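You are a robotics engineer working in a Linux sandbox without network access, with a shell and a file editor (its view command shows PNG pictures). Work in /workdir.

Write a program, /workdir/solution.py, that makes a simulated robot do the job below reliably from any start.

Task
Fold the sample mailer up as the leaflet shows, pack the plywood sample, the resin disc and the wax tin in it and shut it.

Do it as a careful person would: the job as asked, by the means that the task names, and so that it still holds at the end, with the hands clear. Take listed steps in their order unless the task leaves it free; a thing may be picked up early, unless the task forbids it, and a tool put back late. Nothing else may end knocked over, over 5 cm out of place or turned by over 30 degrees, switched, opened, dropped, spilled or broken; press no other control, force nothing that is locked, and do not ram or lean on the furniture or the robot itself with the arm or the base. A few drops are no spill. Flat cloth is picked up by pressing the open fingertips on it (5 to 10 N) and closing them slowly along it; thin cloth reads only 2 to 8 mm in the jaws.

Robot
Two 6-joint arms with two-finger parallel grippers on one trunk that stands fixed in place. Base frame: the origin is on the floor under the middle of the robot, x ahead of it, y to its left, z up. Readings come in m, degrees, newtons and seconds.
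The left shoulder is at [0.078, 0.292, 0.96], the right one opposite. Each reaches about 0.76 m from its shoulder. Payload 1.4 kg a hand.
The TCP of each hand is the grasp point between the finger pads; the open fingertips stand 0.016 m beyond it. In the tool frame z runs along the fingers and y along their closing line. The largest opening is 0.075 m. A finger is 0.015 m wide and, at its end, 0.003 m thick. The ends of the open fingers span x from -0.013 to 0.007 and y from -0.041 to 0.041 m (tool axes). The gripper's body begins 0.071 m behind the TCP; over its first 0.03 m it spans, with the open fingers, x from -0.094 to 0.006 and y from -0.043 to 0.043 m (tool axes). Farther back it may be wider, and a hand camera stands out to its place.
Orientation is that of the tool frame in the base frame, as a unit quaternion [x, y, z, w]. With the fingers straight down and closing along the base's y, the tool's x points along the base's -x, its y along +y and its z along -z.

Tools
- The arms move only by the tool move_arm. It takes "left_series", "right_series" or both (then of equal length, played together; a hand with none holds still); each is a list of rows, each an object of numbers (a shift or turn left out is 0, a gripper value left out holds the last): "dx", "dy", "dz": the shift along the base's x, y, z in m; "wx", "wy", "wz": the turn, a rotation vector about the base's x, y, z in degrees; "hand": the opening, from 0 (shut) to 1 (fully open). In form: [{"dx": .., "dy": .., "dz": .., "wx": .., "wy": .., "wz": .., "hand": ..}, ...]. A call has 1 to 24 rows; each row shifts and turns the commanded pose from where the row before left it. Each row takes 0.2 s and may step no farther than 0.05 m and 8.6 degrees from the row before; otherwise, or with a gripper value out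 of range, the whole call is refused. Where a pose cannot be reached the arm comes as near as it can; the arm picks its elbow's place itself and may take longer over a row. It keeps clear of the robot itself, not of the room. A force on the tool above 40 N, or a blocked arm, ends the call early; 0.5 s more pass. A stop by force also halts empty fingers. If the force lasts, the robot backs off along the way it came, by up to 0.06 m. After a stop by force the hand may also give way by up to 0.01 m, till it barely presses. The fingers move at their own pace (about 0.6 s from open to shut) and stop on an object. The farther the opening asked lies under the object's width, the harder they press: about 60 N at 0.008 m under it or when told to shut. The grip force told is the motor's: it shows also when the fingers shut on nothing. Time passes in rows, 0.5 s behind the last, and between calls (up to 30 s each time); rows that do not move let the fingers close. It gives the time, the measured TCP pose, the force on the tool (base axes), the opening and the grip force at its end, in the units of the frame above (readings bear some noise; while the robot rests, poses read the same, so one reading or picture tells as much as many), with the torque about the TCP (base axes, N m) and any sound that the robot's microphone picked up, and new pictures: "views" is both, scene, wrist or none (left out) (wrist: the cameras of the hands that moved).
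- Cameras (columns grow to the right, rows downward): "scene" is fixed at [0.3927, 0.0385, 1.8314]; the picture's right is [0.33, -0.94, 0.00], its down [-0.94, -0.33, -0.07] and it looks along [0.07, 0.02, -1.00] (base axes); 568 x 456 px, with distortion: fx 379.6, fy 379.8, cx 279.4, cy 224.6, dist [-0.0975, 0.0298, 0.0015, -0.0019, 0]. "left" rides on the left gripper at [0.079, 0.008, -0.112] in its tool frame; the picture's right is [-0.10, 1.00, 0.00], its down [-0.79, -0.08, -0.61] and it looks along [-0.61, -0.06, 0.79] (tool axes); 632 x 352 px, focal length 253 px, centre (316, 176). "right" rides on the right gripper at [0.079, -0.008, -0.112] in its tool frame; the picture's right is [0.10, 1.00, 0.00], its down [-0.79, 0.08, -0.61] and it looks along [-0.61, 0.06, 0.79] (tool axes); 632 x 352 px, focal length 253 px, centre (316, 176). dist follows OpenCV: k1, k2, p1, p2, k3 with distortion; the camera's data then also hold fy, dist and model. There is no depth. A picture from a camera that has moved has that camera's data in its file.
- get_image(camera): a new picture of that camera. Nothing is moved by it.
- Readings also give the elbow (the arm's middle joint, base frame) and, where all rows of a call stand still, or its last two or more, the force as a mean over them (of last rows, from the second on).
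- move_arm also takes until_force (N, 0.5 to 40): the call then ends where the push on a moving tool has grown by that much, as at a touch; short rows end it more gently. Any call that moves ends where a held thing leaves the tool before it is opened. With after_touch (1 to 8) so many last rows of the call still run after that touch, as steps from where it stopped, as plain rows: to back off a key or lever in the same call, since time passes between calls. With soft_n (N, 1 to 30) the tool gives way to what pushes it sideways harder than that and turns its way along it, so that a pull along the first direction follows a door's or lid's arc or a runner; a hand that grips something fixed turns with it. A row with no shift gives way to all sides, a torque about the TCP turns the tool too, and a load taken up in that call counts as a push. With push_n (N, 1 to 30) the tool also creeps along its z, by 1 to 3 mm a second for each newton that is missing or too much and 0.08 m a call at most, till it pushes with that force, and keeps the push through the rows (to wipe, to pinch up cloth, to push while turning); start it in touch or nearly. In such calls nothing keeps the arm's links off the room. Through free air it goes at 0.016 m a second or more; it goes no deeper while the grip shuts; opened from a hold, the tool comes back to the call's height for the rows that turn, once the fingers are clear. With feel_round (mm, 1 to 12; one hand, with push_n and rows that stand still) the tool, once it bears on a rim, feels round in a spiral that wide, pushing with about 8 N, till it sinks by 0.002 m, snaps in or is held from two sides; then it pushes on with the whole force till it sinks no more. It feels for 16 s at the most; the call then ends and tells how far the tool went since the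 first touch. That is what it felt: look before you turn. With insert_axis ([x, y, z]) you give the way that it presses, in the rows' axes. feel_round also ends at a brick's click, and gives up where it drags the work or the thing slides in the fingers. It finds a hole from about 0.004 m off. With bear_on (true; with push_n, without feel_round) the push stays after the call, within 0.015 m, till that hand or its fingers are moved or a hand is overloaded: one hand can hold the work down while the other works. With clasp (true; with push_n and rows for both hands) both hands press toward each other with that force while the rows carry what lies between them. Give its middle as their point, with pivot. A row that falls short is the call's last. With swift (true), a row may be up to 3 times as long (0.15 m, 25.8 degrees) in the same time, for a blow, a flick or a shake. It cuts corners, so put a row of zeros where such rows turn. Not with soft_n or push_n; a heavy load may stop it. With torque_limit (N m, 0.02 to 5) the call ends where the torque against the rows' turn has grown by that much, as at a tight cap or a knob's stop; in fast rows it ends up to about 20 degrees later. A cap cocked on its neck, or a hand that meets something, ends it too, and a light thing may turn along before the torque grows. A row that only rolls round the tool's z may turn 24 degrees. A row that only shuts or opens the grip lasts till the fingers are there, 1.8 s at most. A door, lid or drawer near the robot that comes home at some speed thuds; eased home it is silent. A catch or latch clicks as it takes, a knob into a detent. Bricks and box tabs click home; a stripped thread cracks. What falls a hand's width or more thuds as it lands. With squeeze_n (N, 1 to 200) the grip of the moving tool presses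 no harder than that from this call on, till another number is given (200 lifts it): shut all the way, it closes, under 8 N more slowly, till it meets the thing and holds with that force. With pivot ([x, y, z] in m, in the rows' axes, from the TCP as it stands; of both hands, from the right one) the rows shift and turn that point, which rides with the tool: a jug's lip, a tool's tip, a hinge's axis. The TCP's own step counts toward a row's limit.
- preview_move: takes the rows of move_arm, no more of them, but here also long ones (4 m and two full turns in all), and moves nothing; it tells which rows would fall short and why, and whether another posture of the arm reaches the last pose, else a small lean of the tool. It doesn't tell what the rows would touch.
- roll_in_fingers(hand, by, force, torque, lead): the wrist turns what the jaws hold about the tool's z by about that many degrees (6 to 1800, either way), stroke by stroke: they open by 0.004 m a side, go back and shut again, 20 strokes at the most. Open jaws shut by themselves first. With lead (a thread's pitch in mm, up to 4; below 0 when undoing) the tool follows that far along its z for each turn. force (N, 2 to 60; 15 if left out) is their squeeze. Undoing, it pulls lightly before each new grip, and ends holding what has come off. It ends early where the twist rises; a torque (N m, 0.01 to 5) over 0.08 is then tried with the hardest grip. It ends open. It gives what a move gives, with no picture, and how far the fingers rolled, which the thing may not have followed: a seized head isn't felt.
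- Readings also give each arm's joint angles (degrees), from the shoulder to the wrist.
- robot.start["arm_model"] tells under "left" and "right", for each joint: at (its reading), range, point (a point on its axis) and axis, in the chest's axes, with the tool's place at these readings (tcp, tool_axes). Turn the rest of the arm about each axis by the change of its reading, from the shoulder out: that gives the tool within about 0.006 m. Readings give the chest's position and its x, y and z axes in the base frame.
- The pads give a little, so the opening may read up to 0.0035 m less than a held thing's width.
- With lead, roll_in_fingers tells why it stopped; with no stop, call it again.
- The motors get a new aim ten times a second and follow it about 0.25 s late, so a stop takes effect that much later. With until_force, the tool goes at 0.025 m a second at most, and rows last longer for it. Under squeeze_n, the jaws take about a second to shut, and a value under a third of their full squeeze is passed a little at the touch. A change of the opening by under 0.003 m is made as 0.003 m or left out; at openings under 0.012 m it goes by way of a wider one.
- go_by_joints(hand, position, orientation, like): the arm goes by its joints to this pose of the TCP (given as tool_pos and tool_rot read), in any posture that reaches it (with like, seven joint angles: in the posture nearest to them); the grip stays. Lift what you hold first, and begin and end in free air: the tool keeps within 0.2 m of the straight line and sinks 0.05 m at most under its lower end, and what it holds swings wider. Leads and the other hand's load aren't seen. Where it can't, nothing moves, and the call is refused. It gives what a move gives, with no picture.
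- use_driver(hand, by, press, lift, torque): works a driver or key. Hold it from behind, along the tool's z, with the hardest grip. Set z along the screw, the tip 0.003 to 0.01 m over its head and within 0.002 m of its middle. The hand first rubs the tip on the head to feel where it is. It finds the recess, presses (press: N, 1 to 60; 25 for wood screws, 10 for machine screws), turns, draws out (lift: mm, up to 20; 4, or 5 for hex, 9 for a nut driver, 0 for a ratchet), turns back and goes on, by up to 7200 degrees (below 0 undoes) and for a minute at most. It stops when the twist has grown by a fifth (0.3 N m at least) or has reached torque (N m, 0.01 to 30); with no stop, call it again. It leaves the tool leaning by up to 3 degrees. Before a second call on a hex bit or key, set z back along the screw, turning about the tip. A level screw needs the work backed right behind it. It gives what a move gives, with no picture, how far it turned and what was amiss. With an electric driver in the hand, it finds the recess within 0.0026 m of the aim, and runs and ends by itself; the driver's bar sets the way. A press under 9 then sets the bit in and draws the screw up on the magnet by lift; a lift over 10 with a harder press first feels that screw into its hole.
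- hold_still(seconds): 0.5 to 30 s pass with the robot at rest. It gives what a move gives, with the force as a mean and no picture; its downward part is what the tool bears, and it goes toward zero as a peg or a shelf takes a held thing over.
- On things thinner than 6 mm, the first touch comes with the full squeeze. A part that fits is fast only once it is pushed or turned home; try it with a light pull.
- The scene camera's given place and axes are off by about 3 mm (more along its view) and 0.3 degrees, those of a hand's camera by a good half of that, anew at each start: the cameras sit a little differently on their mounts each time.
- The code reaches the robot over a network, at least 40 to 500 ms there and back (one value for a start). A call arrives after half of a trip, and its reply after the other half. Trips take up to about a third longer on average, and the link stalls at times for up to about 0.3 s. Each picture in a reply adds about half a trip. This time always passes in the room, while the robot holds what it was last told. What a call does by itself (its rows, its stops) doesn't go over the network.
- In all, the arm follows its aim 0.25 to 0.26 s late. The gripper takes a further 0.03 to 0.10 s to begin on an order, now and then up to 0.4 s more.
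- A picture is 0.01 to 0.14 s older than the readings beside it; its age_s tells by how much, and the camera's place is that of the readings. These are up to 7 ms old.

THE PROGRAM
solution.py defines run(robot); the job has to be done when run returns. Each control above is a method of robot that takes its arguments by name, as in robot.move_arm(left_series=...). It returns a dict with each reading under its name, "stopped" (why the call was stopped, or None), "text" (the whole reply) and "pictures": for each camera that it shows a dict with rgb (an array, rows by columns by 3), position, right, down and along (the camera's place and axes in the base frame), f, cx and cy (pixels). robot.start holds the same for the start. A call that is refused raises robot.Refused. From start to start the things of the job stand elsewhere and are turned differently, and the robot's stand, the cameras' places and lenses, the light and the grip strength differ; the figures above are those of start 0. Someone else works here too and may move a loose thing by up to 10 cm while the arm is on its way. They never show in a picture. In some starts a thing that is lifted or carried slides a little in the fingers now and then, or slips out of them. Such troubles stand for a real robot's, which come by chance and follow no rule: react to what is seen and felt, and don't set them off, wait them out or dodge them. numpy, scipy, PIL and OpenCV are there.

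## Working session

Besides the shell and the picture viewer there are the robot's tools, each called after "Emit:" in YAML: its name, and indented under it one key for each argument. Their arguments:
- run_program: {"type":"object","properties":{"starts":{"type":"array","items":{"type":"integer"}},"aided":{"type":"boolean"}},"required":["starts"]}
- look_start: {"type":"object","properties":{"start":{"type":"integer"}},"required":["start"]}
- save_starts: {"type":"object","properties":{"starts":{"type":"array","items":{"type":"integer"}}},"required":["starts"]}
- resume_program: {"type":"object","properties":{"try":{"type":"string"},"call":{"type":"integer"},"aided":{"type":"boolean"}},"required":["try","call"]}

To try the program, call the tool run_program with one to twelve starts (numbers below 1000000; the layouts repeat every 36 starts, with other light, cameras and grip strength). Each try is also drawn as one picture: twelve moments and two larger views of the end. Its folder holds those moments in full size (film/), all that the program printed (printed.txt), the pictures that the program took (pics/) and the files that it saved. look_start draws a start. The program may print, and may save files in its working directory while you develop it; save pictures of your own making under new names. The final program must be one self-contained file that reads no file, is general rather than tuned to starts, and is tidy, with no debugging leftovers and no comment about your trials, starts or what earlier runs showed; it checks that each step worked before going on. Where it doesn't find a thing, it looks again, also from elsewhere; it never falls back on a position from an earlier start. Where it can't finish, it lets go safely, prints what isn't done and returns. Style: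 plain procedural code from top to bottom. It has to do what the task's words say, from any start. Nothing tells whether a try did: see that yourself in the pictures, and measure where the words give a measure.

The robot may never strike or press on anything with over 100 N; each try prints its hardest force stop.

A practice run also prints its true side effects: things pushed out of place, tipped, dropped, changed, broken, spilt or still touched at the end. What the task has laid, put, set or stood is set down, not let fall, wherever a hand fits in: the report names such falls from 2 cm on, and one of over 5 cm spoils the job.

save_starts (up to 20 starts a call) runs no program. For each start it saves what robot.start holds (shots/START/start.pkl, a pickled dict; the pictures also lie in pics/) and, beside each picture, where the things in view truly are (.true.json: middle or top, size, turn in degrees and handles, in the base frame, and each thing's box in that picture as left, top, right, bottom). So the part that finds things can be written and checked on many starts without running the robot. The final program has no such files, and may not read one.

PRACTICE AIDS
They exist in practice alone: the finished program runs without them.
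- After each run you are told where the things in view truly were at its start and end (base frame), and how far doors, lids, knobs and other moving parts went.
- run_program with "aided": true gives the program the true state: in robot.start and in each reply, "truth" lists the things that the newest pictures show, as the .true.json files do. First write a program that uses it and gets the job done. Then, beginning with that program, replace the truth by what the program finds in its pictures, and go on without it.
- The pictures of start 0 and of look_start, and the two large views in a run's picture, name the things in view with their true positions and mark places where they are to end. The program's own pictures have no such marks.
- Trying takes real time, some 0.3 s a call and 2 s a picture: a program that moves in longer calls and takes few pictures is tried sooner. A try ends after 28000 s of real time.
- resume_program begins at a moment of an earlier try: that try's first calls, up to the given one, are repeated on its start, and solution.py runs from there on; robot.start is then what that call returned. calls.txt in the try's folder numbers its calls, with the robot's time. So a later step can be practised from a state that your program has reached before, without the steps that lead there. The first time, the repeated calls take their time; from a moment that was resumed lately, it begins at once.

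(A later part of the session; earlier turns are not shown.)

```bash
cd /workdir && cat src/f_fold.py
```

```text
# ---------------------------------------------------------------- folding

def check(crease, *names, slid=3.0):
    """Looks how a crease stands after it was bent, and where the mailer has slid to."""
    may_have_slid(slid, slid / 2.5)
    shares = look("scene", *names, guesses=[{crease: angle} for angle in range(0, 111, 10)])
    say('check ' + crease); est()
    if max(shares) < 0.5:
        raise Trouble("the mailer does not look as it should")
    return folds()[crease]


def stand_by(**places):
    """Takes the hands to places beside the mailer, each given as for at(), and makes sure how the mailer lies."""
    for _ in range(5):
        before = S["x"][POSE].copy()
        move(220, **{hand: way_to(hand, at(hand, *place), 110) for hand, place in places.items()})
        may_have_slid(2, 1)
        if look("scene", *HANDS)[0] < 0.55:
            search_mailer()
        elif not put_right() and abs(S["x"][POSE] - before).max() < 15:
            return
    raise Trouble("the mailer does not stay where the hands can work on it")


def put_right():
    """Moves a mailer that has strayed back to where both hands can work on it; says whether it did."""
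    goal = np.array([max(WORK_X, S["edge"] + 60), 0, -90])
    off = S["x"][POSE] - goal
    astray = abs(off[1]) > 55 or abs(off[2]) > 11
    if folds()["front"] < 15:
        if astray or abs(S["x"][0] - blank_goal()[0]) > 20:
            slide_blank()
            return True
    elif folds()["front"] < 55:
        if abs(off[0]) > 14:
            shove_blank(-off[0])
            return True
    elif astray or not 382 < S["x"][0] < max(430, goal[0] + 16):
        slide_box(goal)
        return True
    return False


def shove_blank(way):
    """Shoves the blank away from the chest, or towards it, by the edges of both side walls."""
    sense = np.sign(way)
    tool, ahead = held(70, 14, 60) if way > 0 else held(90, 30, -90), mailer_frame()[0] @ [0, sense, 0]
    move(**{hand: way_to(hand, at(hand, (190, -60 * sense, 7), tool), 100) for hand in HANDS})
    for hand in HANDS:
        press(hand, 8, 3)
    move(60, **{hand: [shifted(aimed(hand), ahead * (abs(way) + 14) - [0, 0, 2])] for hand in HANDS})
    move(**{hand: [shifted(aimed(hand), -28 * ahead + [0, 0, rise]) for rise in (5, 100)] for hand in HANDS})
    S["x"][0] += way
    check("front", *HANDS, slid=8)


def grip_front(hand, force=24):
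    """Takes the front wall between the jaws and presses the box on the table."""
    tool, y = held(180, 14, 0), -47.5 - 42 * cos(folds()["front"])
    go(hand, at(hand, (63, y - 12, 100), tool, 36), at(hand, (56, y, 72), tool, 36), at(hand, (48, y, 38), tool, 36))
    go(hand, at(hand, (48, y, 38), tool))
    press(hand, force, 5)
    say('front gripped', hand)


def free_front(hand):
    go(hand, shifted(aimed(hand), [0, 0, true_arm(hand)[0][2] - aimed(hand)[0][2]]))
    go(hand, (*aimed(hand)[:2], 30))
    let_go(hand, 55)


def slide_box(goal):
    """Slides the box to a pose by its front wall."""
    hand = "left" if S["x"][1] > 0 else "right"
    move(220, **{OTHER[hand]: way_to(OTHER[hand], aside(OTHER[hand]), 130),
                 hand: way_to(hand, at(hand, (165, -50, 130), held(160, 20, 0), 36), 130)})
    grip_front(hand, 5)
    tip = tip_of(hand)
    S["x"][POSE] = goal
    go(hand, at(hand, tip, held(180, 14, 0)), speed=50)
    free_front(hand)
    go(hand, at(hand, (165, -50, 130), held(160, 20, 0), 36))
    check("front", hand, slid=8)


def poke(hand, name, y, tool, pushes, lift, enough):
    """Gets a flat panel to stand off the table, by a push on its edge and a quick lift through two places."""
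    def pad(x, z):
        return at(hand, (x, y, z), tool, 60, -1)

    edge = 135.5 if name == "wing" else 219.0
    go(hand, pad(edge + 8, 45))
    look(hand)
    for push in pushes:
        go(hand, pad(edge + 7, 5))
        press(hand, 10, 4)
        touch = level = tip_of(hand, -1)[2]
        for depth in (-5, 5, 13, push - 5, push):
            go(hand, pad(edge - depth, level), speed=40)
            level = max(touch - 2.5, level + np.clip((lift_force(hand) - 7) / 5, -1, 2.5))
        say(f'push {push} touch {touch:.1f} level {level:.1f}', hand, finger=-1)
        go(hand, pad(lift[0][0] - push, lift[0][1] + touch), pad(lift[1][0], lift[1][1] + touch), speed=250)
        wait(2)
        say('up', hand, finger=-1)
        go(hand, pad(edge, lift[1][1]), pad(edge + 12, 45))
        expect({hand + " " + name: 16}, 12)
        if name == "top":
            expect({hand + " outer": 2, hand + " inner": 2}, 3)
        may_have_slid(1.5, 0.7)
        look(hand)
        say('free', hand, finger=-1); est()
        if free_edge(hand, "wing" if name == "wing" else "inner", edge)[2] > enough:
            return
    raise Trouble(f"the {hand} {name} does not come up")


def free_edge(hand, panel, x):
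    """Where the point of a panel is now that lay at this x when flat."""
    r, shift = panel_frames(own_folds(hand))["right " + panel]
    return r @ [x, 160 if panel == "wing" else 0, 0] + shift


def lid_tool(angle):
    return held(*[np.interp(angle, [0, 40, 75, 110, 146], values) for values in
                  ([65, 62, 85, 130, 170], [52, 52, 48, 42, 35], [-25, -27, -10, 10, 20])])


def too_far(hand):
    """How far the flat wing lies beyond easy reach. The hands lean to the front the more, the farther that is."""
    x, y, _ = at(hand, (240, 136, 0), DOWN)[0]
    return np.clip(np.hypot(x - 60, y - 300 * SIDE[hand]) - 477, 0, 100)


def lift_by_wing(hand, crease, angle):
    """Slides a finger under the raised wing to its root, and bends the blank up about a crease that is held down."""
    far = too_far(hand)
    tool, y = held(80 - 0.25 * far, 54, -12 - 0.25 * far), 165 - 0.13 * far

    def root(lift, x=80):
        return at(hand, turn([lift, 0, 0]) @ [x, y - crease, 0] + [0, crease, 0], tool)

    wedged = at(hand, (89, y, 5), tool)
    if go(hand, at(hand, (150, y, 60), tool), at(hand, (146, y, 5), tool)) and go(hand, wedged, speed=60):
        say('wedged', hand)
        go(hand, root(5, 84), *map(root, np.linspace(12, angle, 7)), speed=120)
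        wait(3)
        say('lifted', hand)
        go(hand, *map(root, np.linspace(angle, 22, 6)[1:]))
    go(hand, root(18, 150))


def own_folds(hand, **changes):
    """The creases' angles with this hand's end of the box taken as the right one."""
    angles = {name.replace(hand, "right"): angle for name, angle in folds().items() if OTHER[hand] not in name}
    return {**angles, **{name if name in PANELS else "right " + name.replace("_", " "): angle
                         for name, angle in changes.items()}}


def ear_tool(name, angle):
    if name == "front ear":
        return held(45, 33, -10)
    return held(*[np.interp(angle, [0, 45, 90, 120, 155], values) for values in
                  ([45, 45, 45, 48, 55], [43, 41, 42, 42, 42], [-15, -18, -55, -80, -92])])


def fold_ear(hand, name):
    """Sweeps an ear round till it nearly lies on its wall, so that it springs back to square."""
    def pose(angle, gap=0.0):
        return against(hand, "right " + name, (122, -64 if name == "front ear" else 66),
                       own_folds(hand, **{name: angle}), ear_tool(name, angle), gap)

    r, _ = mailer_frame()
    outward = r @ [-SIDE[hand], 0, 0]
    start = folds()[hand + " " + name]
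    go(hand, shifted(pose(start, 10), 50 * outward + [0, 0, 50]), pose(start, 10))
    say('before', hand)
    follow(hand, map(pose, (25, 50, 75, 100, 122, 142, 157, 160)))
    wait(3)
    say('held', hand)
    go(hand, *[pose(angle, 4) for angle in (135, 110, 85, 65)])
    go(hand, shifted(pose(65, 4), 50 * outward + [0, 0, 50]))
    expect({hand + " " + name: 92}, 8)


def push_front(hand, angles, seconds):
    """Bends the front wall in through these angles."""
    tool = held(180, 38, 0)

    def pose(angle, gap=0.0):
        spot = (38, -46.5 - np.interp(angle, [28, 60, 90], [26, 38, 47]))
        return against(hand, "front", spot, own_folds(hand, front=angle), tool, gap, level=True)

    start = folds()["front"]
    go(hand, shifted(pose(start, 12), [0, 0, 50]), pose(start, 12))
    follow(hand, map(pose, angles), mailer_frame()[0] @ [0, 12 if start < 50 else 3, 0])
    wait(seconds)
    say('held', hand)
    go(hand, *[pose(angle, 4) for angle in (130, 110, 90, 70) if angle < angles[-1]])
    go(hand, at(hand, (100, -100, 90), tool))
    expect({"front": 81}, 4)


def push_back(hand, angles, seconds):
    """Bends the back wall in through these angles, by a push on the far corner of the flap."""
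    def pose(angle, gap=0.0):
        bent = np.interp(angle, [start, start + 20], [0, 10 if start < 55 else 4])
        return against(hand, "flap", (64, 215), own_folds(hand, back=angle, lid=bent), lid_tool(angle), gap)

    start, outward = folds()["back"], mailer_frame()[0] @ [-SIDE[hand], 0, 0]
    go(hand, at(hand, (200, 60, 150), lid_tool(start)), shifted(pose(start, 14), 100 * outward), pose(start, 14))
    follow(hand, map(pose, angles))
    wait(seconds)
    say('held', hand)
    go(hand, *[pose(angle, 4) for angle in (125, 105, 85, 65) if angle < angles[-1]])
    go(hand, shifted(pose(65, 4), 110 * outward))
    expect({"back": 79, "lid": 2}, 4)


def flatten_wing(hand):
    """Pinches the wing that served as a handle flat against the lid, so that the side wall can roll past it."""
    r, shift = panel_frames(folds())["lid"]
    tool = turn([folds()["back"] + folds()["lid"] - 90, 0, 0]) @ held(180, 55, 0)

    def jaws(x, ahead, opening):
        return at(hand, r @ [x, 152, CARD / 2 + ahead] + shift, tool, opening)

    go(hand, at(hand, (190, 20, 130), held(160, 50, 0), 56), jaws(160, 12, 56), jaws(76, 12, 56))
    go(hand, jaws(76, 0, 0))
    wait(3)
    say('wing pinched', hand)
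    go(hand, jaws(76, 6, 44))
    go(hand, jaws(160, 6, 44), at(hand, (190, 0, 130), held(130, 36, 0), 44))
    expect({hand + " wing": 14}, 6)


def tilted(tilt, lean=30):
    """Jaws across a side wall, the hand tilted outward, and leaning to the front to keep clear of the lid."""
    return turn([0, tilt, 0]) @ held(90, lean, -90)


def crease_side(hand):
    """Stands a side's inner wall up by a push on its edge, and bends it far back, so that it stays square."""
    def pad(x, z, tilt):
        return at(hand, (x, -20, z), tilted(tilt, 26), 70, -1)

    if free_edge(hand, "inner", 219)[2] < 14:
        poke(hand, "top", -20, tilted(6, 26), (24, 26, 28, 28, 30, 32), [(210, 30), (175, 62)], 9)
    x, _, z = free_edge(hand, "inner", 219)
    z = max(6, z - 8)
    go(hand, pad(x + 12, z, 20), pad(x - 3, z, 20))
    go(hand, pad(194, max(z, 26), 20), pad(181, 46, 20), pad(163, 56, 22))
    go(hand, pad(147, 47, 28), pad(129, 41, 32), pad(113, 31, 35), pad(107, 20, 35))
    wait(3)
    say('over', hand, finger=-1)
    go(hand, pad(125, 36, 35), pad(150, 48, 28), pad(180, 45, 10), pad(195, 100, 10))
    expect({hand + " top": 88, hand + " inner": 5, hand + " outer": 2}, 6)


def raise_side(hand):
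    """Lifts the outer wall by the standing inner wall, so that it stays off the table."""
    def grip(outer, opening=0.0):
        tilt = -0.1 * outer
        tip = 98.2 + 58 * cos(outer) + 36 * sin(tilt), -14, 1.3 + 58 * sin(outer) + 36 * cos(tilt)
        return at(hand, tip, tilted(tilt), opening)

    go(hand, shifted(grip(0, 44), [0, 0, 60]), grip(0, 44))
    go(hand, grip(0), squeeze_n=30)
    say('gripped', hand)
    go(hand, *map(grip, (15, 30, 45, 60, 76)))
    wait(2)
    say('raised', hand)
    go(hand, *map(grip, (60, 45)))
    go(hand, grip(45, 50), squeeze_n=200)
    go(hand, at(hand, (135, -15, 125), tilted(0), 46), at(hand, (190, -15, 120), tilted(25), 46))
    expect({hand + " outer": 42, hand + " top": 66, hand + " inner": 0}, 8)


def across(hand, x, z, opening=0.0):
    return at(hand, (x, 0, z), tilted(0, 32), opening)


def roll_side(hand):
    """Takes the side's top between the jaws, rolls it over the ears and squeezes it; False where it is blocked."""
    def jaws(x, z, tilt, opening):
        return at(hand, (x, np.interp(z, [10, 38], [0, -8]) if tilt < 10 else -8 - tilt / 6, z),
                  tilted(tilt, 32 - tilt / 7), opening, -1)

    go(hand, jaws(215, 50, 52, 54), jaws(176, 18, 52, 54), jaws(150, 15, 52, 54))
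    say('before', hand, finger=-1)
    if not follow(hand, [jaws(*values) for values in (
            (134, 28, 52, 54), (115, 43, 52, 54), (100, 48, 50, 54), (99, 48, 38, 54), (100, 44, 20, 52),
            (102, 38, 2, 48), (103, 24, 0, 44), (103, 12, 0, 40))]):
        say('BLOCKED', hand, finger=-1)
        go(hand, across(hand, 100, 95, 54))
        return False
    go(hand, across(hand, 89, 12, 30))
    go(hand, across(hand, 89, 12), squeeze_n=200)
    go(hand, across(hand, 94, 12))
    tab(hand, 'squeezed')
    return True


def drag_inner(hand, wall):
    """Draws the inner wall down with the jaws closed lightly across the side; a hard grip would clamp it."""
    for _ in range(6):
        go(hand, across(hand, wall, 30, 20))
        go(hand, across(hand, wall, 30), squeeze_n=17)
        if S["reply"][hand + "_grip_force"] < 25:
            break
    for z in (24, 18, 12, 7):
        if not go(hand, across(hand, wall, z), speed=35) or lift_force(hand) > 27:
            break
    tab(hand, 'dragged 17')
    go(hand, (*aimed(hand)[:2], 20), squeeze_n=200)


def seat_tab(hand):
    """Works the squeezed inner wall down till its tab clicks into the slot, and then right home."""
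    clicks, wall = S["clicks"], tip_of(hand)[0]
    go(hand, across(hand, wall, 12, 20))
    for _ in range(4):
        drag_inner(hand, wall)
        if S["clicks"] > clicks:
            drag_inner(hand, wall)
            break
    go(hand, across(hand, wall, max(20, tip_of(hand)[2]), 30))
    tab(hand, 'open')
    go(hand, at(hand, (wall, -7, 78), tilted(0), 30), at(hand, (wall, -10, 90), tilted(0), 30))


def lift_walls(holder, worker):
    """Gives the front and back creases a first bend, lifting the blank by a wing of the lid."""
    stand_by(**{holder: ((90, 90, 110), held(120, 24, -45), 60),
                worker: ((170, 130 - 0.4 * too_far(worker), 100), held(90, 22, -77), 60)})
    if folds()["back"] > 28:
        return
    far = too_far(worker)
    if folds()[worker + " wing"] < 25:
        hold(holder, (58, 128), held(120, 24 + 0.06 * far, -45 - 0.2 * far))
        poke(worker, "wing", 166 - 0.13 * far, held(90, 22 + 0.14 * far, -77), (22, 23, 25, 25, 27, 29),
             [(130, 22), (101, 36)], 19)
    for crease, y, spot, tool, angle, enough in (
            ("front", -46.5, (-10, -59), held(175, 16 + 0.08 * far, -40 - 0.2 * far), 74, 22),
            ("back", 46.5, (45, 20), held(180, 35, -25), 87, 35)):
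        if folds()[crease] > enough:
            continue
        for more in (0, 5, 9):
            go(holder, shifted(aimed(holder), [0, 0, 50]), at(holder, (50, 20, 90), tool))
            hold(holder, spot, tool, 20)
            may_have_slid(2, 1)
            look(worker)
            lift_by_wing(worker, y, angle + more)
            go(holder, shifted(aimed(holder), [0, 0, 12]), speed=15)
            move(**{holder: [shifted(aimed(holder), [0, 0, 50])],
                    worker: [at(worker, (190, 90 - 0.6 * too_far(worker), 120), held(85, 30, -12))]})
            expect({crease: enough + 7, worker + " wing": 32}, 6)
            if check(crease, holder, worker, slid=10 if crease == "front" else 4) > enough:
                break
        else:
            raise Trouble(f"the {crease} wall does not lift")


def stand_walls(holder, worker):
    """Bends the front wall and then the back wall far in, so that they spring back upright."""
    for _ in range(3):
        stand_by(**{holder: ((150, 0, 100), held(160, 30, 0)), worker: ((190, -20, 110), held(130, 33, 0))})
        hold(holder, (45, 22), held(180, 30, 0), 30)
        go(worker, at(worker, (110, -112, 90), held(180, 36, 0)))
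        may_have_slid(2, 1)
        look(worker)
        start = folds()["front"]
        push_front(worker, [start + 6, *[a for a in (48, 62, 77, 92, 107, 122, 136, 148, 150) if a > start + 10]], 8)
        let_go(holder, 70)
        if check("front", worker) > 75:
            break
    else:
        raise Trouble("the front wall does not stand")
    for _ in range(3):
        stand_by(**{holder: ((150, 15, 110), held(120, 30, -5)), worker: ((200, -20, 120), held(130, 36, 0))})
        hold(holder, (150, 25), held(90, 30, -5), 28)
        start = folds()["back"]
        push_back(worker, [start + 10, *[a for a in (70, 90, 108, 124, 136, 143) if a > start + 15]], 8)
        let_go(holder, 70)
        if check("back", holder) > 74:
            break
    else:
        raise Trouble("the back wall does not stand")
    for _ in range(2):
        flatten_wing(worker)
        if check(worker + " wing", worker) < 19:
            break


def hold_bottom(holder, worker):
    """Presses the box down from inside, at the end that is not worked on."""
    tool = held(90, 31, -65)
    stand_by(**{holder: ((190, -22, 115), tool), worker: ((200, 0, 110), held(60, 35, -10))})
    go(holder, at(holder, (55, -18, 110), tool))
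    hold(holder, (48, -2), tool, 25)
    may_have_slid(1, 0.5)


def leave_bottom(holder):
    tool = held(90, 31, -65)
    go(holder, *[at(holder, place, tool) for place in ((48, -4, 30), (50, -8, 80), (55, -18, 110), (190, -22, 115))])


def fold_ears(worker):
    hold_bottom(OTHER[worker], worker)
    for name in ("back ear", "front ear"):
        for _ in range(3):
            fold_ear(worker, name)
            expect({wall: folds()[wall] for wall in ("front", "back")}, 4)
            if check(worker + " " + name, worker, slid=1) > 72:
                break
        else:
            raise Trouble(f"the {worker} {name} does not stay in")
    go(worker, at(worker, (200, 0, 110), held(60, 35, -10)))
    leave_bottom(OTHER[worker])


def square_walls(worker):
    """Nudges the front and back walls upright again, so that the ears lie where the side walls will come."""
    go(worker, at(worker, (200, 0, 130), held(70, 38, -10)))
    push_back(worker, (78, 88, 92), 1.5)
    go(worker, at(worker, (200, 0, 130), held(120, 38, 0)), at(worker, (130, -90, 110), held(180, 38, 0)))
    push_front(worker, (82, 89, 92), 1.5)
    go(worker, at(worker, (200, -40, 110), held(130, 20, 0)))
    say('squared')


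def check_side(hand):
    """Looks how far a side has got: the angles of its outer wall and its top."""
    names = [hand + " " + name for name in ("outer", "top", "inner")]
    go(hand, at(hand, (190, -15, 110), tilted(15), 60))
    may_have_slid(1.5, 0.7)
    look(hand, "scene", guesses=[dict(zip(names, angles)) for angles in (
        (0, 0, 0), (2, 25, 4), (2, 55, 5), (2, 88, 5), (20, 75, 3), (45, 55, 3), (46, 58, 58), (89, 72, 104))])
    say('side'); est()
    return folds()[names[0]], folds()[names[1]]


def lock_side(worker):
    """Stands a side's outer wall up and rolls its inner wall in, till the tab clicks or two tries have failed."""
    def of(*names):
        return [worker + " " + name for name in names]

    hold_bottom(OTHER[worker], worker)
    clicks, rolls, nudges = S["clicks"], 0, 0
    for _ in range(11):
        outer, top = check_side(worker)
        if outer < 28 and top < 62:
            crease_side(worker)
        elif outer < 28:
            raise_side(worker)
        elif not S["locked"] and nudges <= rolls + (folds()["back"] < 77):
            square_walls(worker)
            nudges += 1
        else:
            rolls += 1
            if roll_side(worker):
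                seat_tab(worker)
            expect(dict(zip(of("outer", "top", "inner"), (89, 72, 104))), 8)
            if S["clicks"] > clicks or rolls == 2:
                break
    if S["clicks"] > clicks:
        S["locked"].append(worker)
        expect(dict.fromkeys(of("outer", "top", "inner", "front ear", "back ear"), 90), 2)
        expect({"front": 88, "back": 87.5}, 2)
        go(worker, at(worker, (170, -10, 110), tilted(15)))
    else:
        check_side(worker)
    leave_bottom(OTHER[worker])
    may_have_slid(4, 1.5)
    expect({hand + " wing": folds()[hand + " wing"] for hand in HANDS}, 6)
    look("scene", *HANDS)
    say(f'locked {S["locked"]}'); est()


def lock_sides():
    """Locks both sides. One that will not click is tried again after the other, which squares the walls."""
    for worker in HANDS * 3:
        if worker not in S["locked"]:
            lock_side(worker)
    if len(S["locked"]) < 2:
        raise Trouble("a side wall's tab does not click into its slot")
```

```bash
cd /workdir && cat src/e_arrange.py src/g_pack.py
```

```text
# ---------------------------------------------------------------- arranging the table

HAND_FOR = {PLY: "right", DISC: "right", TIN: "left"}
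PACKING_LEAN = {PLY: 31, DISC: 39, TIN: 25}
GRASP_HEIGHT = 7.0
MIDDLE = 45j
FRICTION_RADIUS = 135.0
WORK_X = 397.0


def pose_at(place, height, tool, opening=0.0):
    """The pose with the fingertips at this height over a place of the table."""
    return np.array([*place[:2], TABLE + height]) - tool @ TIP, tool, opening


def bearing_of(hand, place):
    return np.degrees(np.arctan2(place[1] - 300 * SIDE[hand], place[0] - 60))


def aside(hand, x=300, y=390):
    return pose_at((x, y * SIDE[hand]), 200, held(-75 * SIDE[hand], 8, 180), 75)


def way_to(hand, pose, height):
    """Up to a height, across with the wrist turning the way it can, and down to the pose."""
    start, end = (shifted(p, [0, 0, max(0, TABLE + height - (p[0] + p[1] @ TIP)[2])]) for p in (aimed(hand), pose))
    tool = forward(hand, (inverse(hand, *start[:2]) + inverse(hand, *end[:2])) / 2)[1]
    return [start, ((start[0] + end[0]) / 2, tool, start[2]), end, pose]


def travel(hand, pose, height=70, speed=200):
    return go(hand, *way_to(hand, pose, height), speed=speed)


def sweep_views():
    """Views of the whole table by all cameras, with the hands out of the way, and again from other places."""
    for x, y in ((300, 390), (260, 520), (450, 330), (250, 230)):
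        move(250, **{hand: way_to(hand, aside(hand, x, y), 200) for hand in HANDS})
        yield [shoot(name) for name in ("scene", *HANDS)]


def search_mailer():
    for views in sweep_views():
        before = belief()
        if find_mailer(views[0]) > 0.3 and look("scene")[0] > 0.6:
            return views
        recall(before)
    raise Trouble("the mailer is not to be seen")


def search_items(items):
    missing = list(items)
    for views in sweep_views():
        for item in list(missing):
            score, place = max((find_item(item, view) for view in views), key=lambda found: found[0])
            if score > 0.45:
                S["items"][item] = place
                missing.remove(item)
        if not missing:
            return
    raise Trouble(f"the {missing[0]} is not to be seen")


def survey():
    """Finds the mailer, the table's edge, the leaflet and the samples, and learns how the wrists truly stand."""
    views = search_mailer()
    S["leaflet"] = find_leaflet(views[0])
    middle = mailer_frame()[1] + mailer_frame()[0] @ [0, MIDDLE.imag, 0]
    for height, out, turned in ((130, 170, 0), (70, 160, 35)):
        paths = {}
        for hand in HANDS:
            place = np.array([np.clip(middle[0] - 110 + 2 * turned, 260, 430), np.clip(middle[1], -60, 110) + out * SIDE[hand]])
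            heading = np.degrees(np.arctan2(*(middle[:2] - place)[::-1]))
            paths[hand] = [pose_at(place, height, held(np.clip(heading, -85, 85), 8, 180), 75)]
        move(250, **paths)
        look(*HANDS)
    S["edge"] = find_table_edge(next(sweep_views()))
    search_items(SIZE)


def grasp_for(item, place, leans):
    """The heading and lean with which the hand can take or put the item at this place, or None."""
    hand, room = HAND_FOR[item], free_room([item])
    bearing = bearing_of(hand, place)
    if item == PLY:
        headings = sorted((place[2] + 90, place[2] - 90), key=lambda heading: abs(wrap(heading - bearing)))
    else:
        headings = [bearing - SIDE[hand] * angle for angle in (60, 30, 0, 90, -30, -60)]
    for least in (14, 4):
        for lean in leans:
            for heading in headings:
                tool = held(heading, lean, heading + 180)
                fingers = complex(*place[:2]) + np.array([37j, -37j]) * np.exp(1j * np.radians(heading))
                if room_at(room, fingers).min() > least and all(
                        reachable(hand, pose_at(place, height, tool)) for height in (0, 65)):
                    return heading, lean
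    return None


def draw_near(item):
    """Hooks the fingers behind an item that lies too far away, and draws it towards the shoulder."""
    hand, place = HAND_FOR[item], S["items"][item]
    bearing = bearing_of(hand, place)
    tool, outward = held(bearing - 90 * SIDE[hand], 52, bearing + 180), np.array([cos(bearing), sin(bearing), 0])
    behind = place + outward * ((footprint(item, place[2]) @ outward[:2]).max() + 24)
    if margin(hand, pose_at(behind, 35, tool)) < 0 or (place - 130 * outward)[0] < S["edge"] + 50:
        raise Trouble(f"the {item} lies out of reach")
    if not travel(hand, pose_at(behind, 8, tool), 40, 120):
        return
    go(hand, pose_at(behind - 130 * outward, 8, tool), speed=80)
    go(hand, pose_at(behind - 115 * outward, 70, tool))
    S["items"][item] = place - 120 * outward


def holds(item):
    return -6 < S["reply"][HAND_FOR[item] + "_opening"] * 1000 - SIZE[item][0] < 4


def tip_height(hand):
    return (true_arm(hand)[0] + true_arm(hand)[1] @ TIP)[2] - TABLE


def pick(item, leans):
    """Takes an item off the table; returns the lean of the grasp, or None where no grasp of these leans reaches it."""
    hand, opening = HAND_FOR[item], SIZE[item][0] + 26
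    ahead, missed = 0.0, False
    for _ in range(8):
        grasp = grasp_for(item, S["items"][item], leans)
        if grasp is None:
            return None
        heading, lean = grasp
        tool, forward_way = held(heading, lean, heading + 180), np.array([cos(heading), sin(heading), 0])
        travel(hand, pose_at(S["items"][item], 60, tool, opening), 70)
        score, place = find_item(item, shoot(hand), S["items"][item], 130)
        say(f'see {item} {score:.2f} {place} was {S["items"][item]} grasp {heading:.0f} {lean}')
        if score < 0.4:
            search_items([item])
            continue
        moved, S["items"][item] = place - S["items"][item], place
        if missed and abs(moved @ forward_way) > 5:
            ahead += 3 * np.sign(moved @ forward_way)
        twist, missed = wrap(2 * moved[2]) / 2, False
        if np.hypot(*moved[:2]) > 22 or abs(twist) > 15 or grasp_for(item, place, [lean]) is None:
            continue
        tool, place = turn([0, 0, twist]) @ tool, place + forward_way * (ahead + lean / 8) * (item != PLY)
        go(hand, pose_at(place, 32, tool, opening), speed=90)
        if go(hand, pose_at(place, GRASP_HEIGHT, tool, opening), speed=70):
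            go(hand, pose_at(place, GRASP_HEIGHT, tool), squeeze_n=25)
            S["grasp height"] = max(GRASP_HEIGHT, tip_height(hand))
            go(hand, pose_at(place, S["grasp height"] + 29, tool), speed=90)
            say(f'lifted {item} at {S["grasp height"]:.1f}', hand)
            if holds(item):
                S["carried"] = item
                return lean
        go(hand, pose_at(place, GRASP_HEIGHT + 4, tool, opening), pose_at(place, 60, tool, opening), squeeze_n=200)
        missed = True
    raise Trouble(f"the {item} cannot be picked up")


def release(item, play):
    """Lowers the item till it stands, and opens the fingers by so much."""
    hand = HAND_FOR[item]
    press(hand, 6, 3)
    go(hand, (*aimed(hand)[:2], SIZE[item][0] + play), squeeze_n=200)
    S["carried"] = None


def carry(item, place, tool):
    """Carries the item in the hand to a place, just high enough to pass over the others."""
    hand, height = HAND_FOR[item], S["grasp height"] + 29
    travel(hand, pose_at(place, height, tool), height, 130)


def set_down(item, place, tool):
    """Sets the item in the hand down at a place of the table; False if it has slipped out on the way."""
    hand = HAND_FOR[item]
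    carry(item, place, tool)
    if not holds(item):
        go(hand, (*aimed(hand)[:2], 75), squeeze_n=200)
        S["carried"] = None
        return False
    go(hand, pose_at(place, S["grasp height"] + 6, tool), speed=70)
    release(item, 20)
    let_go(hand, 55)
    S["items"][item] = np.array(place, float)
    return True


def park(item):
    """Puts an item aside, clear of the folding, and turned so that it is easy to pack."""
    hand = HAND_FOR[item]
    for _ in range(5):
        lean = pick(item, (min(31, PACKING_LEAN[item]), 15, 0, 30, 40, -15, -28, -34, -39))
        if lean is None:
            draw_near(item)
            continue
        room, first = free_room([item]), max(S["edge"] + 65, 380 if item == PLY else 330)
        r, origin = mailer_frame()
        blank = (EDGE @ r.T + origin)[:, :2]
        for place in [(x, y * SIDE[hand], 90) for y in (410, 470) for x in np.arange(first, 560, 20)]:
            grasp = grasp_for(item, place, [lean])
            if (room_at(room, np.array(complex(*place[:2]))) > 80 and np.linalg.norm(blank - place[:2], axis=1).min() > 55
                    and grasp and grasp_for(item, place, [PACKING_LEAN[item]])):
                break
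        else:
            place, grasp = S["items"][item], None
        if set_down(item, place, held(grasp[0], lean, grasp[0] + 180) if grasp else aimed(hand)[1]):
            say(f'parked {item} {np.array(place)}', hand)
            return
        search_items([item])
    raise Trouble(f"the {item} cannot be put aside")


def edge_pushes():
    """All pushes on the flat blank's rim, as complex numbers counted from its middle.

    Returns the rim, and for each push the finger's place, the outward direction there, the blank's shift and turn
    for each mm of the finger's way, and the length of that way."""
    room = cv2.distanceTransform(1 - filled((600, 600), [panel[3] + 300 for panel in PANELS.values()]), cv2.DIST_L2, 5)
    free = room[tuple(np.round(EDGE + 18 * EDGE_NORMAL + 300).astype(int).T[:2])] > 16
    points, outward = EDGE @ [1, 1j, 0] - MIDDLE, EDGE_NORMAL @ [1, 1j, 0]
    straight = (np.roll(outward, 2) / np.roll(outward, -2)).real > 0.85
    chosen, slant, length = (grid.ravel() for grid in np.meshgrid(
        np.flatnonzero(free & straight)[::4], (-16, 0, 16), (12, 25, 42, 65, 95, 130, 175, 230)))
    force = -outward[chosen] * np.exp(1j * np.radians(slant))
    spin = (points[chosen].conj() * force).imag / FRICTION_RADIUS ** 2 + 1e-9
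    speed = abs(force + 1j * spin * points[chosen])
    return points[free][::6], points[chosen] + 4 * outward[chosen], outward[chosen], force / speed, spin / speed, length


RIM, PUSH_AT, PUSH_OUT, PUSH_SHIFT, PUSH_SPIN, PUSH_LENGTH = edge_pushes()


def pushed(middle, facing, shares):
    """The blank's middle and facing after these shares of each push, and the finger's place."""
    spin = np.exp(1j * PUSH_SPIN * PUSH_LENGTH * np.array(shares)[:, None])
    middles = middle + facing * PUSH_SHIFT * (spin - 1) / (1j * PUSH_SPIN)
    return middles, facing * spin, middles + facing * spin * PUSH_AT


def remoteness(middle, facing, goal):
    """How far the blank is from its goal; far to the side, where the samples wait, counts more."""
    off = middle - goal
    return np.hypot(np.hypot(off.real, 0.6 * off.imag), 220 * np.angle(facing * 1j)) + np.maximum(0, abs(off.imag) - 90)


def rate_pushes(middle, facing, goal, room):
    """The blank's middle and facing after each push, and how far it then is from the goal; infinite if unsafe."""
    middles, facings, fingers = pushed(middle, facing, (0, 0.25, 0.5, 0.75, 1))
    fingers[0] += 12 * facing * PUSH_OUT
    gaps = room_at(room, middles[..., None] + facings[..., None] * RIM).min(2)
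    arm = fingers - 60 - 300j * np.sign(fingers[2].imag)
    outward = (np.diff(fingers, axis=0) / arm[1:]).real * abs(arm[1:]) / abs(np.diff(fingers, axis=0))
    safe = ((gaps.min(0) >= min(14, gaps[0, 0])) & (middles.real.min(0) > min(S["edge"] + 70, middle.real - 2))
            & (fingers.real.min(0) > max(S["edge"] + 16, 235)) & (room_at(room, fingers).min(0) > 45)
            & (abs(arm[1:]) < 530 - 100 * outward).all(0) & (abs(arm) < 640).all(0))
    return middles[-1], facings[-1], np.where(safe, remoteness(middles[-1], facings[-1], goal), np.inf)


def push_tool(hand, track):
    """An attitude in which the fingertips trail the wrist all along this track, so that they cannot dig in."""
    way = (track[-1] - track[0]) / abs(track[-1] - track[0])
    arm = track.mean() - 60 - 300j * SIDE[hand]
    runs = np.gradient(track) / abs(np.gradient(track))
    for back in (0, 14, 28, 40):
        lean = 24 * way - back * arm / abs(arm)
        for heading in sorted(-SIDE[hand] * np.array([25, 70, 115]), key=lambda a: abs(wrap(a - np.angle(way, deg=True)))):
            tool = held(heading, min(abs(lean), 48), np.angle(lean, deg=True))
            trail = ((tool @ [-44, 0, -180]) @ [1, 1j, 0] / runs).real
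            if trail.min() > 35 and all(reachable(hand, pose_at((z.real, z.imag), height, tool))
                                        for z in track[[0, len(track) // 2, -1]] for height in (0, 60)):
                return tool
    return None


def strokes(goal):
    """Strokes of a fingertip that take the blank towards its goal, the best first: track, force and result.

    Each push on the rim is rated together with the best one after it. Where none helps, the fingertip drags the
    blank by its top, which then follows about half of the way."""
    r, origin = mailer_frame()
    facing, room = complex(*r[:2, 0]), free_room()
    middle = complex(*origin[:2]) + facing * MIDDLE
    middles, facings, first = rate_pushes(middle, facing, goal, room)
    order = np.argsort(first)[:np.isfinite(first).sum()]
    order = np.r_[order[:50], order[50:650:6]]
    second = np.array([min(first[k], rate_pushes(middles[k], facings[k], goal, room)[2].min() + 5) for k in order])
    for k, after in sorted(zip(order, second), key=lambda pair: 0.25 * first[pair[0]] + pair[1]):
        if after < max(60, remoteness(middle, facing, goal) - 30):
            middles, facings, fingers = pushed(middle, facing, np.linspace(0, 1, int(PUSH_LENGTH[k] / 45) + 2))
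            yield np.r_[fingers[0, k] + 12 * facing * PUSH_OUT[k], fingers[1:, k]], 7, middles[-1, k], facings[-1, k]
    for length, start in [(length, start) for length in (70, 45, 25) for start in (-0.5, -1, -1.5)]:
        way = (goal - middle) * min(1, length / abs(goal - middle))
        track = middle + way * np.linspace(start, start + 2, 5)
        if track.real.min() > S["edge"] + 25:
            yield track, 12, middle + way, facing


def stroke(hand, tool, track, force):
    """Draws a fingertip along a track, bearing down lightly."""
    places = np.c_[track.real, track.imag]
    if abs(aimed(OTHER[hand])[0][1]) < 380:
        go(OTHER[hand], aside(OTHER[hand]), speed=250)
    travel(hand, pose_at(places[0], 7, tool), 60)
    press(hand, force, 3)
    level, lead = (aimed(hand)[0] + tool @ TIP)[2] - TABLE, np.zeros(2)
    lowest = level - 5
    for place in places[1:]:
        if not go(hand, pose_at(place + lead, level, tool), speed=110):
            break
        miss = pose_at(place, level, tool)[0] - true_arm(hand)[0]
        lead = np.clip(lead + 0.8 * miss[:2], -15, 15)
        level = max(lowest, level + np.clip((lift_force(hand) - force) / 4, -1.5, 3))
    go(hand, shifted((*true_arm(hand)[:2], 0.0), [0, 0, 60]))


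def blank_goal():
    """The pose for the flat blank: before the robot with the lid away, between the table's edge and the leaflet."""
    leaflet = XS[S["leaflet"][:, abs(YS) < 110].any(1)].min(initial=900)
    return np.array([max(min(WORK_X, leaflet - 266), S["edge"] + 92), 0, -90])


def slide_blank():
    """Pushes the flat blank by its rim till it lies at its goal."""
    goal = blank_goal()
    for _ in range(24):
        off = S["x"][POSE] - goal
        if abs(off[0]) < 9 and abs(off[1]) < 20 and abs(wrap(off[2])) < 3:
            S["x"][2] = wrap(S["x"][2])
            return
        for track, force, middle, facing in strokes(complex(*goal[:2]) - 1j * MIDDLE):
            hand = "left" if track.mean().imag > 0 else "right"
            tool = push_tool(hand, track)
            if tool is not None:
                break
        else:
            raise Trouble("the hands cannot get at the blank")
        stroke(hand, tool, track, force)
        end = middle - facing * MIDDLE
        S["x"][POSE] = end.real, end.imag, np.angle(facing, deg=True)
        may_have_slid(12, 6)
        if not look("scene")[0]:
            search_mailer()
        look(hand)
        say(f'{hand} {force} planned {end:.0f} {np.angle(facing, deg=True):.0f} est {S["x"][POSE]}')
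    raise Trouble("the blank will not go to its place")


# ---------------------------------------------------------------- packing

PLACE_IN_BOX = {PLY: (53, 0), DISC: (-53, 19), TIN: (-7, -10)}
TRAIL = 3.0


def in_box(place):
    """A place on the table, with its yaw, in the mailer's frame."""
    r, origin = mailer_frame()
    return np.array([*(r.T @ ([*place[:2], TABLE] - origin))[:2], wrap(2 * (place[2] - S["x"][POSE][2])) / 2])


def look_in_box(hand, items):
    """Looks into the box from its end, and notes where these items lie in it, as far as they are seen there."""
    travel(hand, at(hand, (50, -38, 110), held(180, 17, -90), 75), 110)
    may_have_slid(2, 1)
    look(hand)
    view = shoot(hand)
    for item in items:
        score, place = find_in_box(item, view)
        say(f'in box {item} {score:.2f} {in_box(place)}')
        if score > 0.45 and (abs(in_box(place)[:2]) < (80, 35)).all():
            S["packed"][item] = in_box(place)
    things()
    go(hand, at(hand, (190, -45, 110), held(130, 20, -45), 70))


def place_for(item):
    """The place in the box, near the usual one, where the item and the fingers keep clear of what lies there."""
    half = SIZE[item][0] / 2
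    outline = np.vstack([footprint(item, 0), [[s * (half + 8), y] for s in (1, -1) for y in (-10, 8)]])
    others = [np.float32(footprint(other, yaw) + [x, y]) for other, (x, y, yaw) in S["packed"].items()]

    def merit(place):
        room = [-cv2.pointPolygonTest(other, tuple(point), True) for other in others for point in outline + place]
        return min([5, *room]) - 0.04 * np.linalg.norm(place - np.array(PLACE_IN_BOX[item]))

    ys = [y for y in range(-13, 20) if SIZE[item][1] / 2 - 37 <= y <= 41 - SIZE[item][1] / 2]
    return max([PLACE_IN_BOX[item], *[(x, y) for x in range(-55, 56, 2) for y in ys[::2]]], key=merit)


def slide_in_fingers(item):
    """How far ahead of the fingertips the item sits. The disc is seen too nearly edge on for that."""
    hand = HAND_FOR[item]
    if item == DISC:
        return 0.0
    tip = true_arm(hand)[0] + true_arm(hand)[1] @ TIP
    score, place = find_item(item, shoot(hand), tip, 24, tip_height(hand) - S["grasp height"])
    ahead = (in_box(place) - in_box(tip))[1]
    say(f'in hand {item} {score:.2f} {ahead:.1f}', hand)
    return ahead if score > 0.4 and abs(ahead) > 5 else 0.0


def put_in(item):
    """Carries the item in the hand into the box and sets it down there; False if that does not work out."""
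    hand, lean, low = HAND_FOR[item], PACKING_LEAN[item], S["grasp height"]
    beside, tool, _ = at(hand, (300, -18, 0), tilted(0, lean))
    carry(item, beside + tool @ TIP, tool)
    go(hand, at(hand, (185, -18, low + 29), tilted(0, lean)))
    may_have_slid(2, 1)
    look(hand)
    ahead = slide_in_fingers(item)
    things()
    if not holds(item) or abs(ahead) > 14:
        return False
    x, y = np.array(place_for(item)) * [-SIDE[hand], 1] - [TRAIL, ahead]
    tool = tilted(-np.sign(x) * np.interp(abs(x), [30, 50], [0, 11]), lean)
    go(hand, at(hand, (160, -18, low + 79), tool), at(hand, (x, -12, low + 79), tool))
    for shift in (0, 4, -4, 7):
        go(hand, at(hand, (x + shift, y, low + 69), tool))
        if not holds(item):
            return False
        follow(hand, [at(hand, (x + shift, y, low + z), tool) for z in (49, 29, 17, 9)], speed=70)
        say(f'lowered at {x + shift:.0f} {y:.0f}', hand)
        if tip_of(hand)[2] < low + 14:
            break
    else:
        go(hand, at(hand, (x, y, low + 69), tool), at(hand, (x, -12, low + 79), tool),
           at(hand, (185, -18, low + 79), tool))
        return False
    release(item, 6)
    say('released', hand)
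    (x, y, _), opening = tip_of(hand), aimed(hand)[2]
    go(hand, at(hand, (x, y, 45), tool, opening), at(hand, (x, y - 4, 90), tool, opening), speed=90)
    go(hand, at(hand, (max(x, 30), -35, 110), tilted(0, 25), opening))
    return True


def pack(item):
    hand = HAND_FOR[item]
    for _ in range(6):
        if pick(item, [PACKING_LEAN[item]]) is None:
            park(item)
            continue
        if not put_in(item) and holds(item):
            beside, tool, _ = at(hand, (300, -18, 0), tilted(0, PACKING_LEAN[item]))
            if set_down(item, [*(beside + tool @ TIP)[:2], S["x"][POSE][2]], tool):
                continue
        go(hand, (*aimed(hand)[:2], SIZE[item][0] + 6), squeeze_n=200)
        S["carried"] = None
        look_in_box(hand, [*S["packed"], item])
        if item in S["packed"]:
            del S["items"][item]
            go(hand, aside(hand), speed=250)
            return
        search_items([item])
    raise Trouble(f"the {item} cannot be packed")
```

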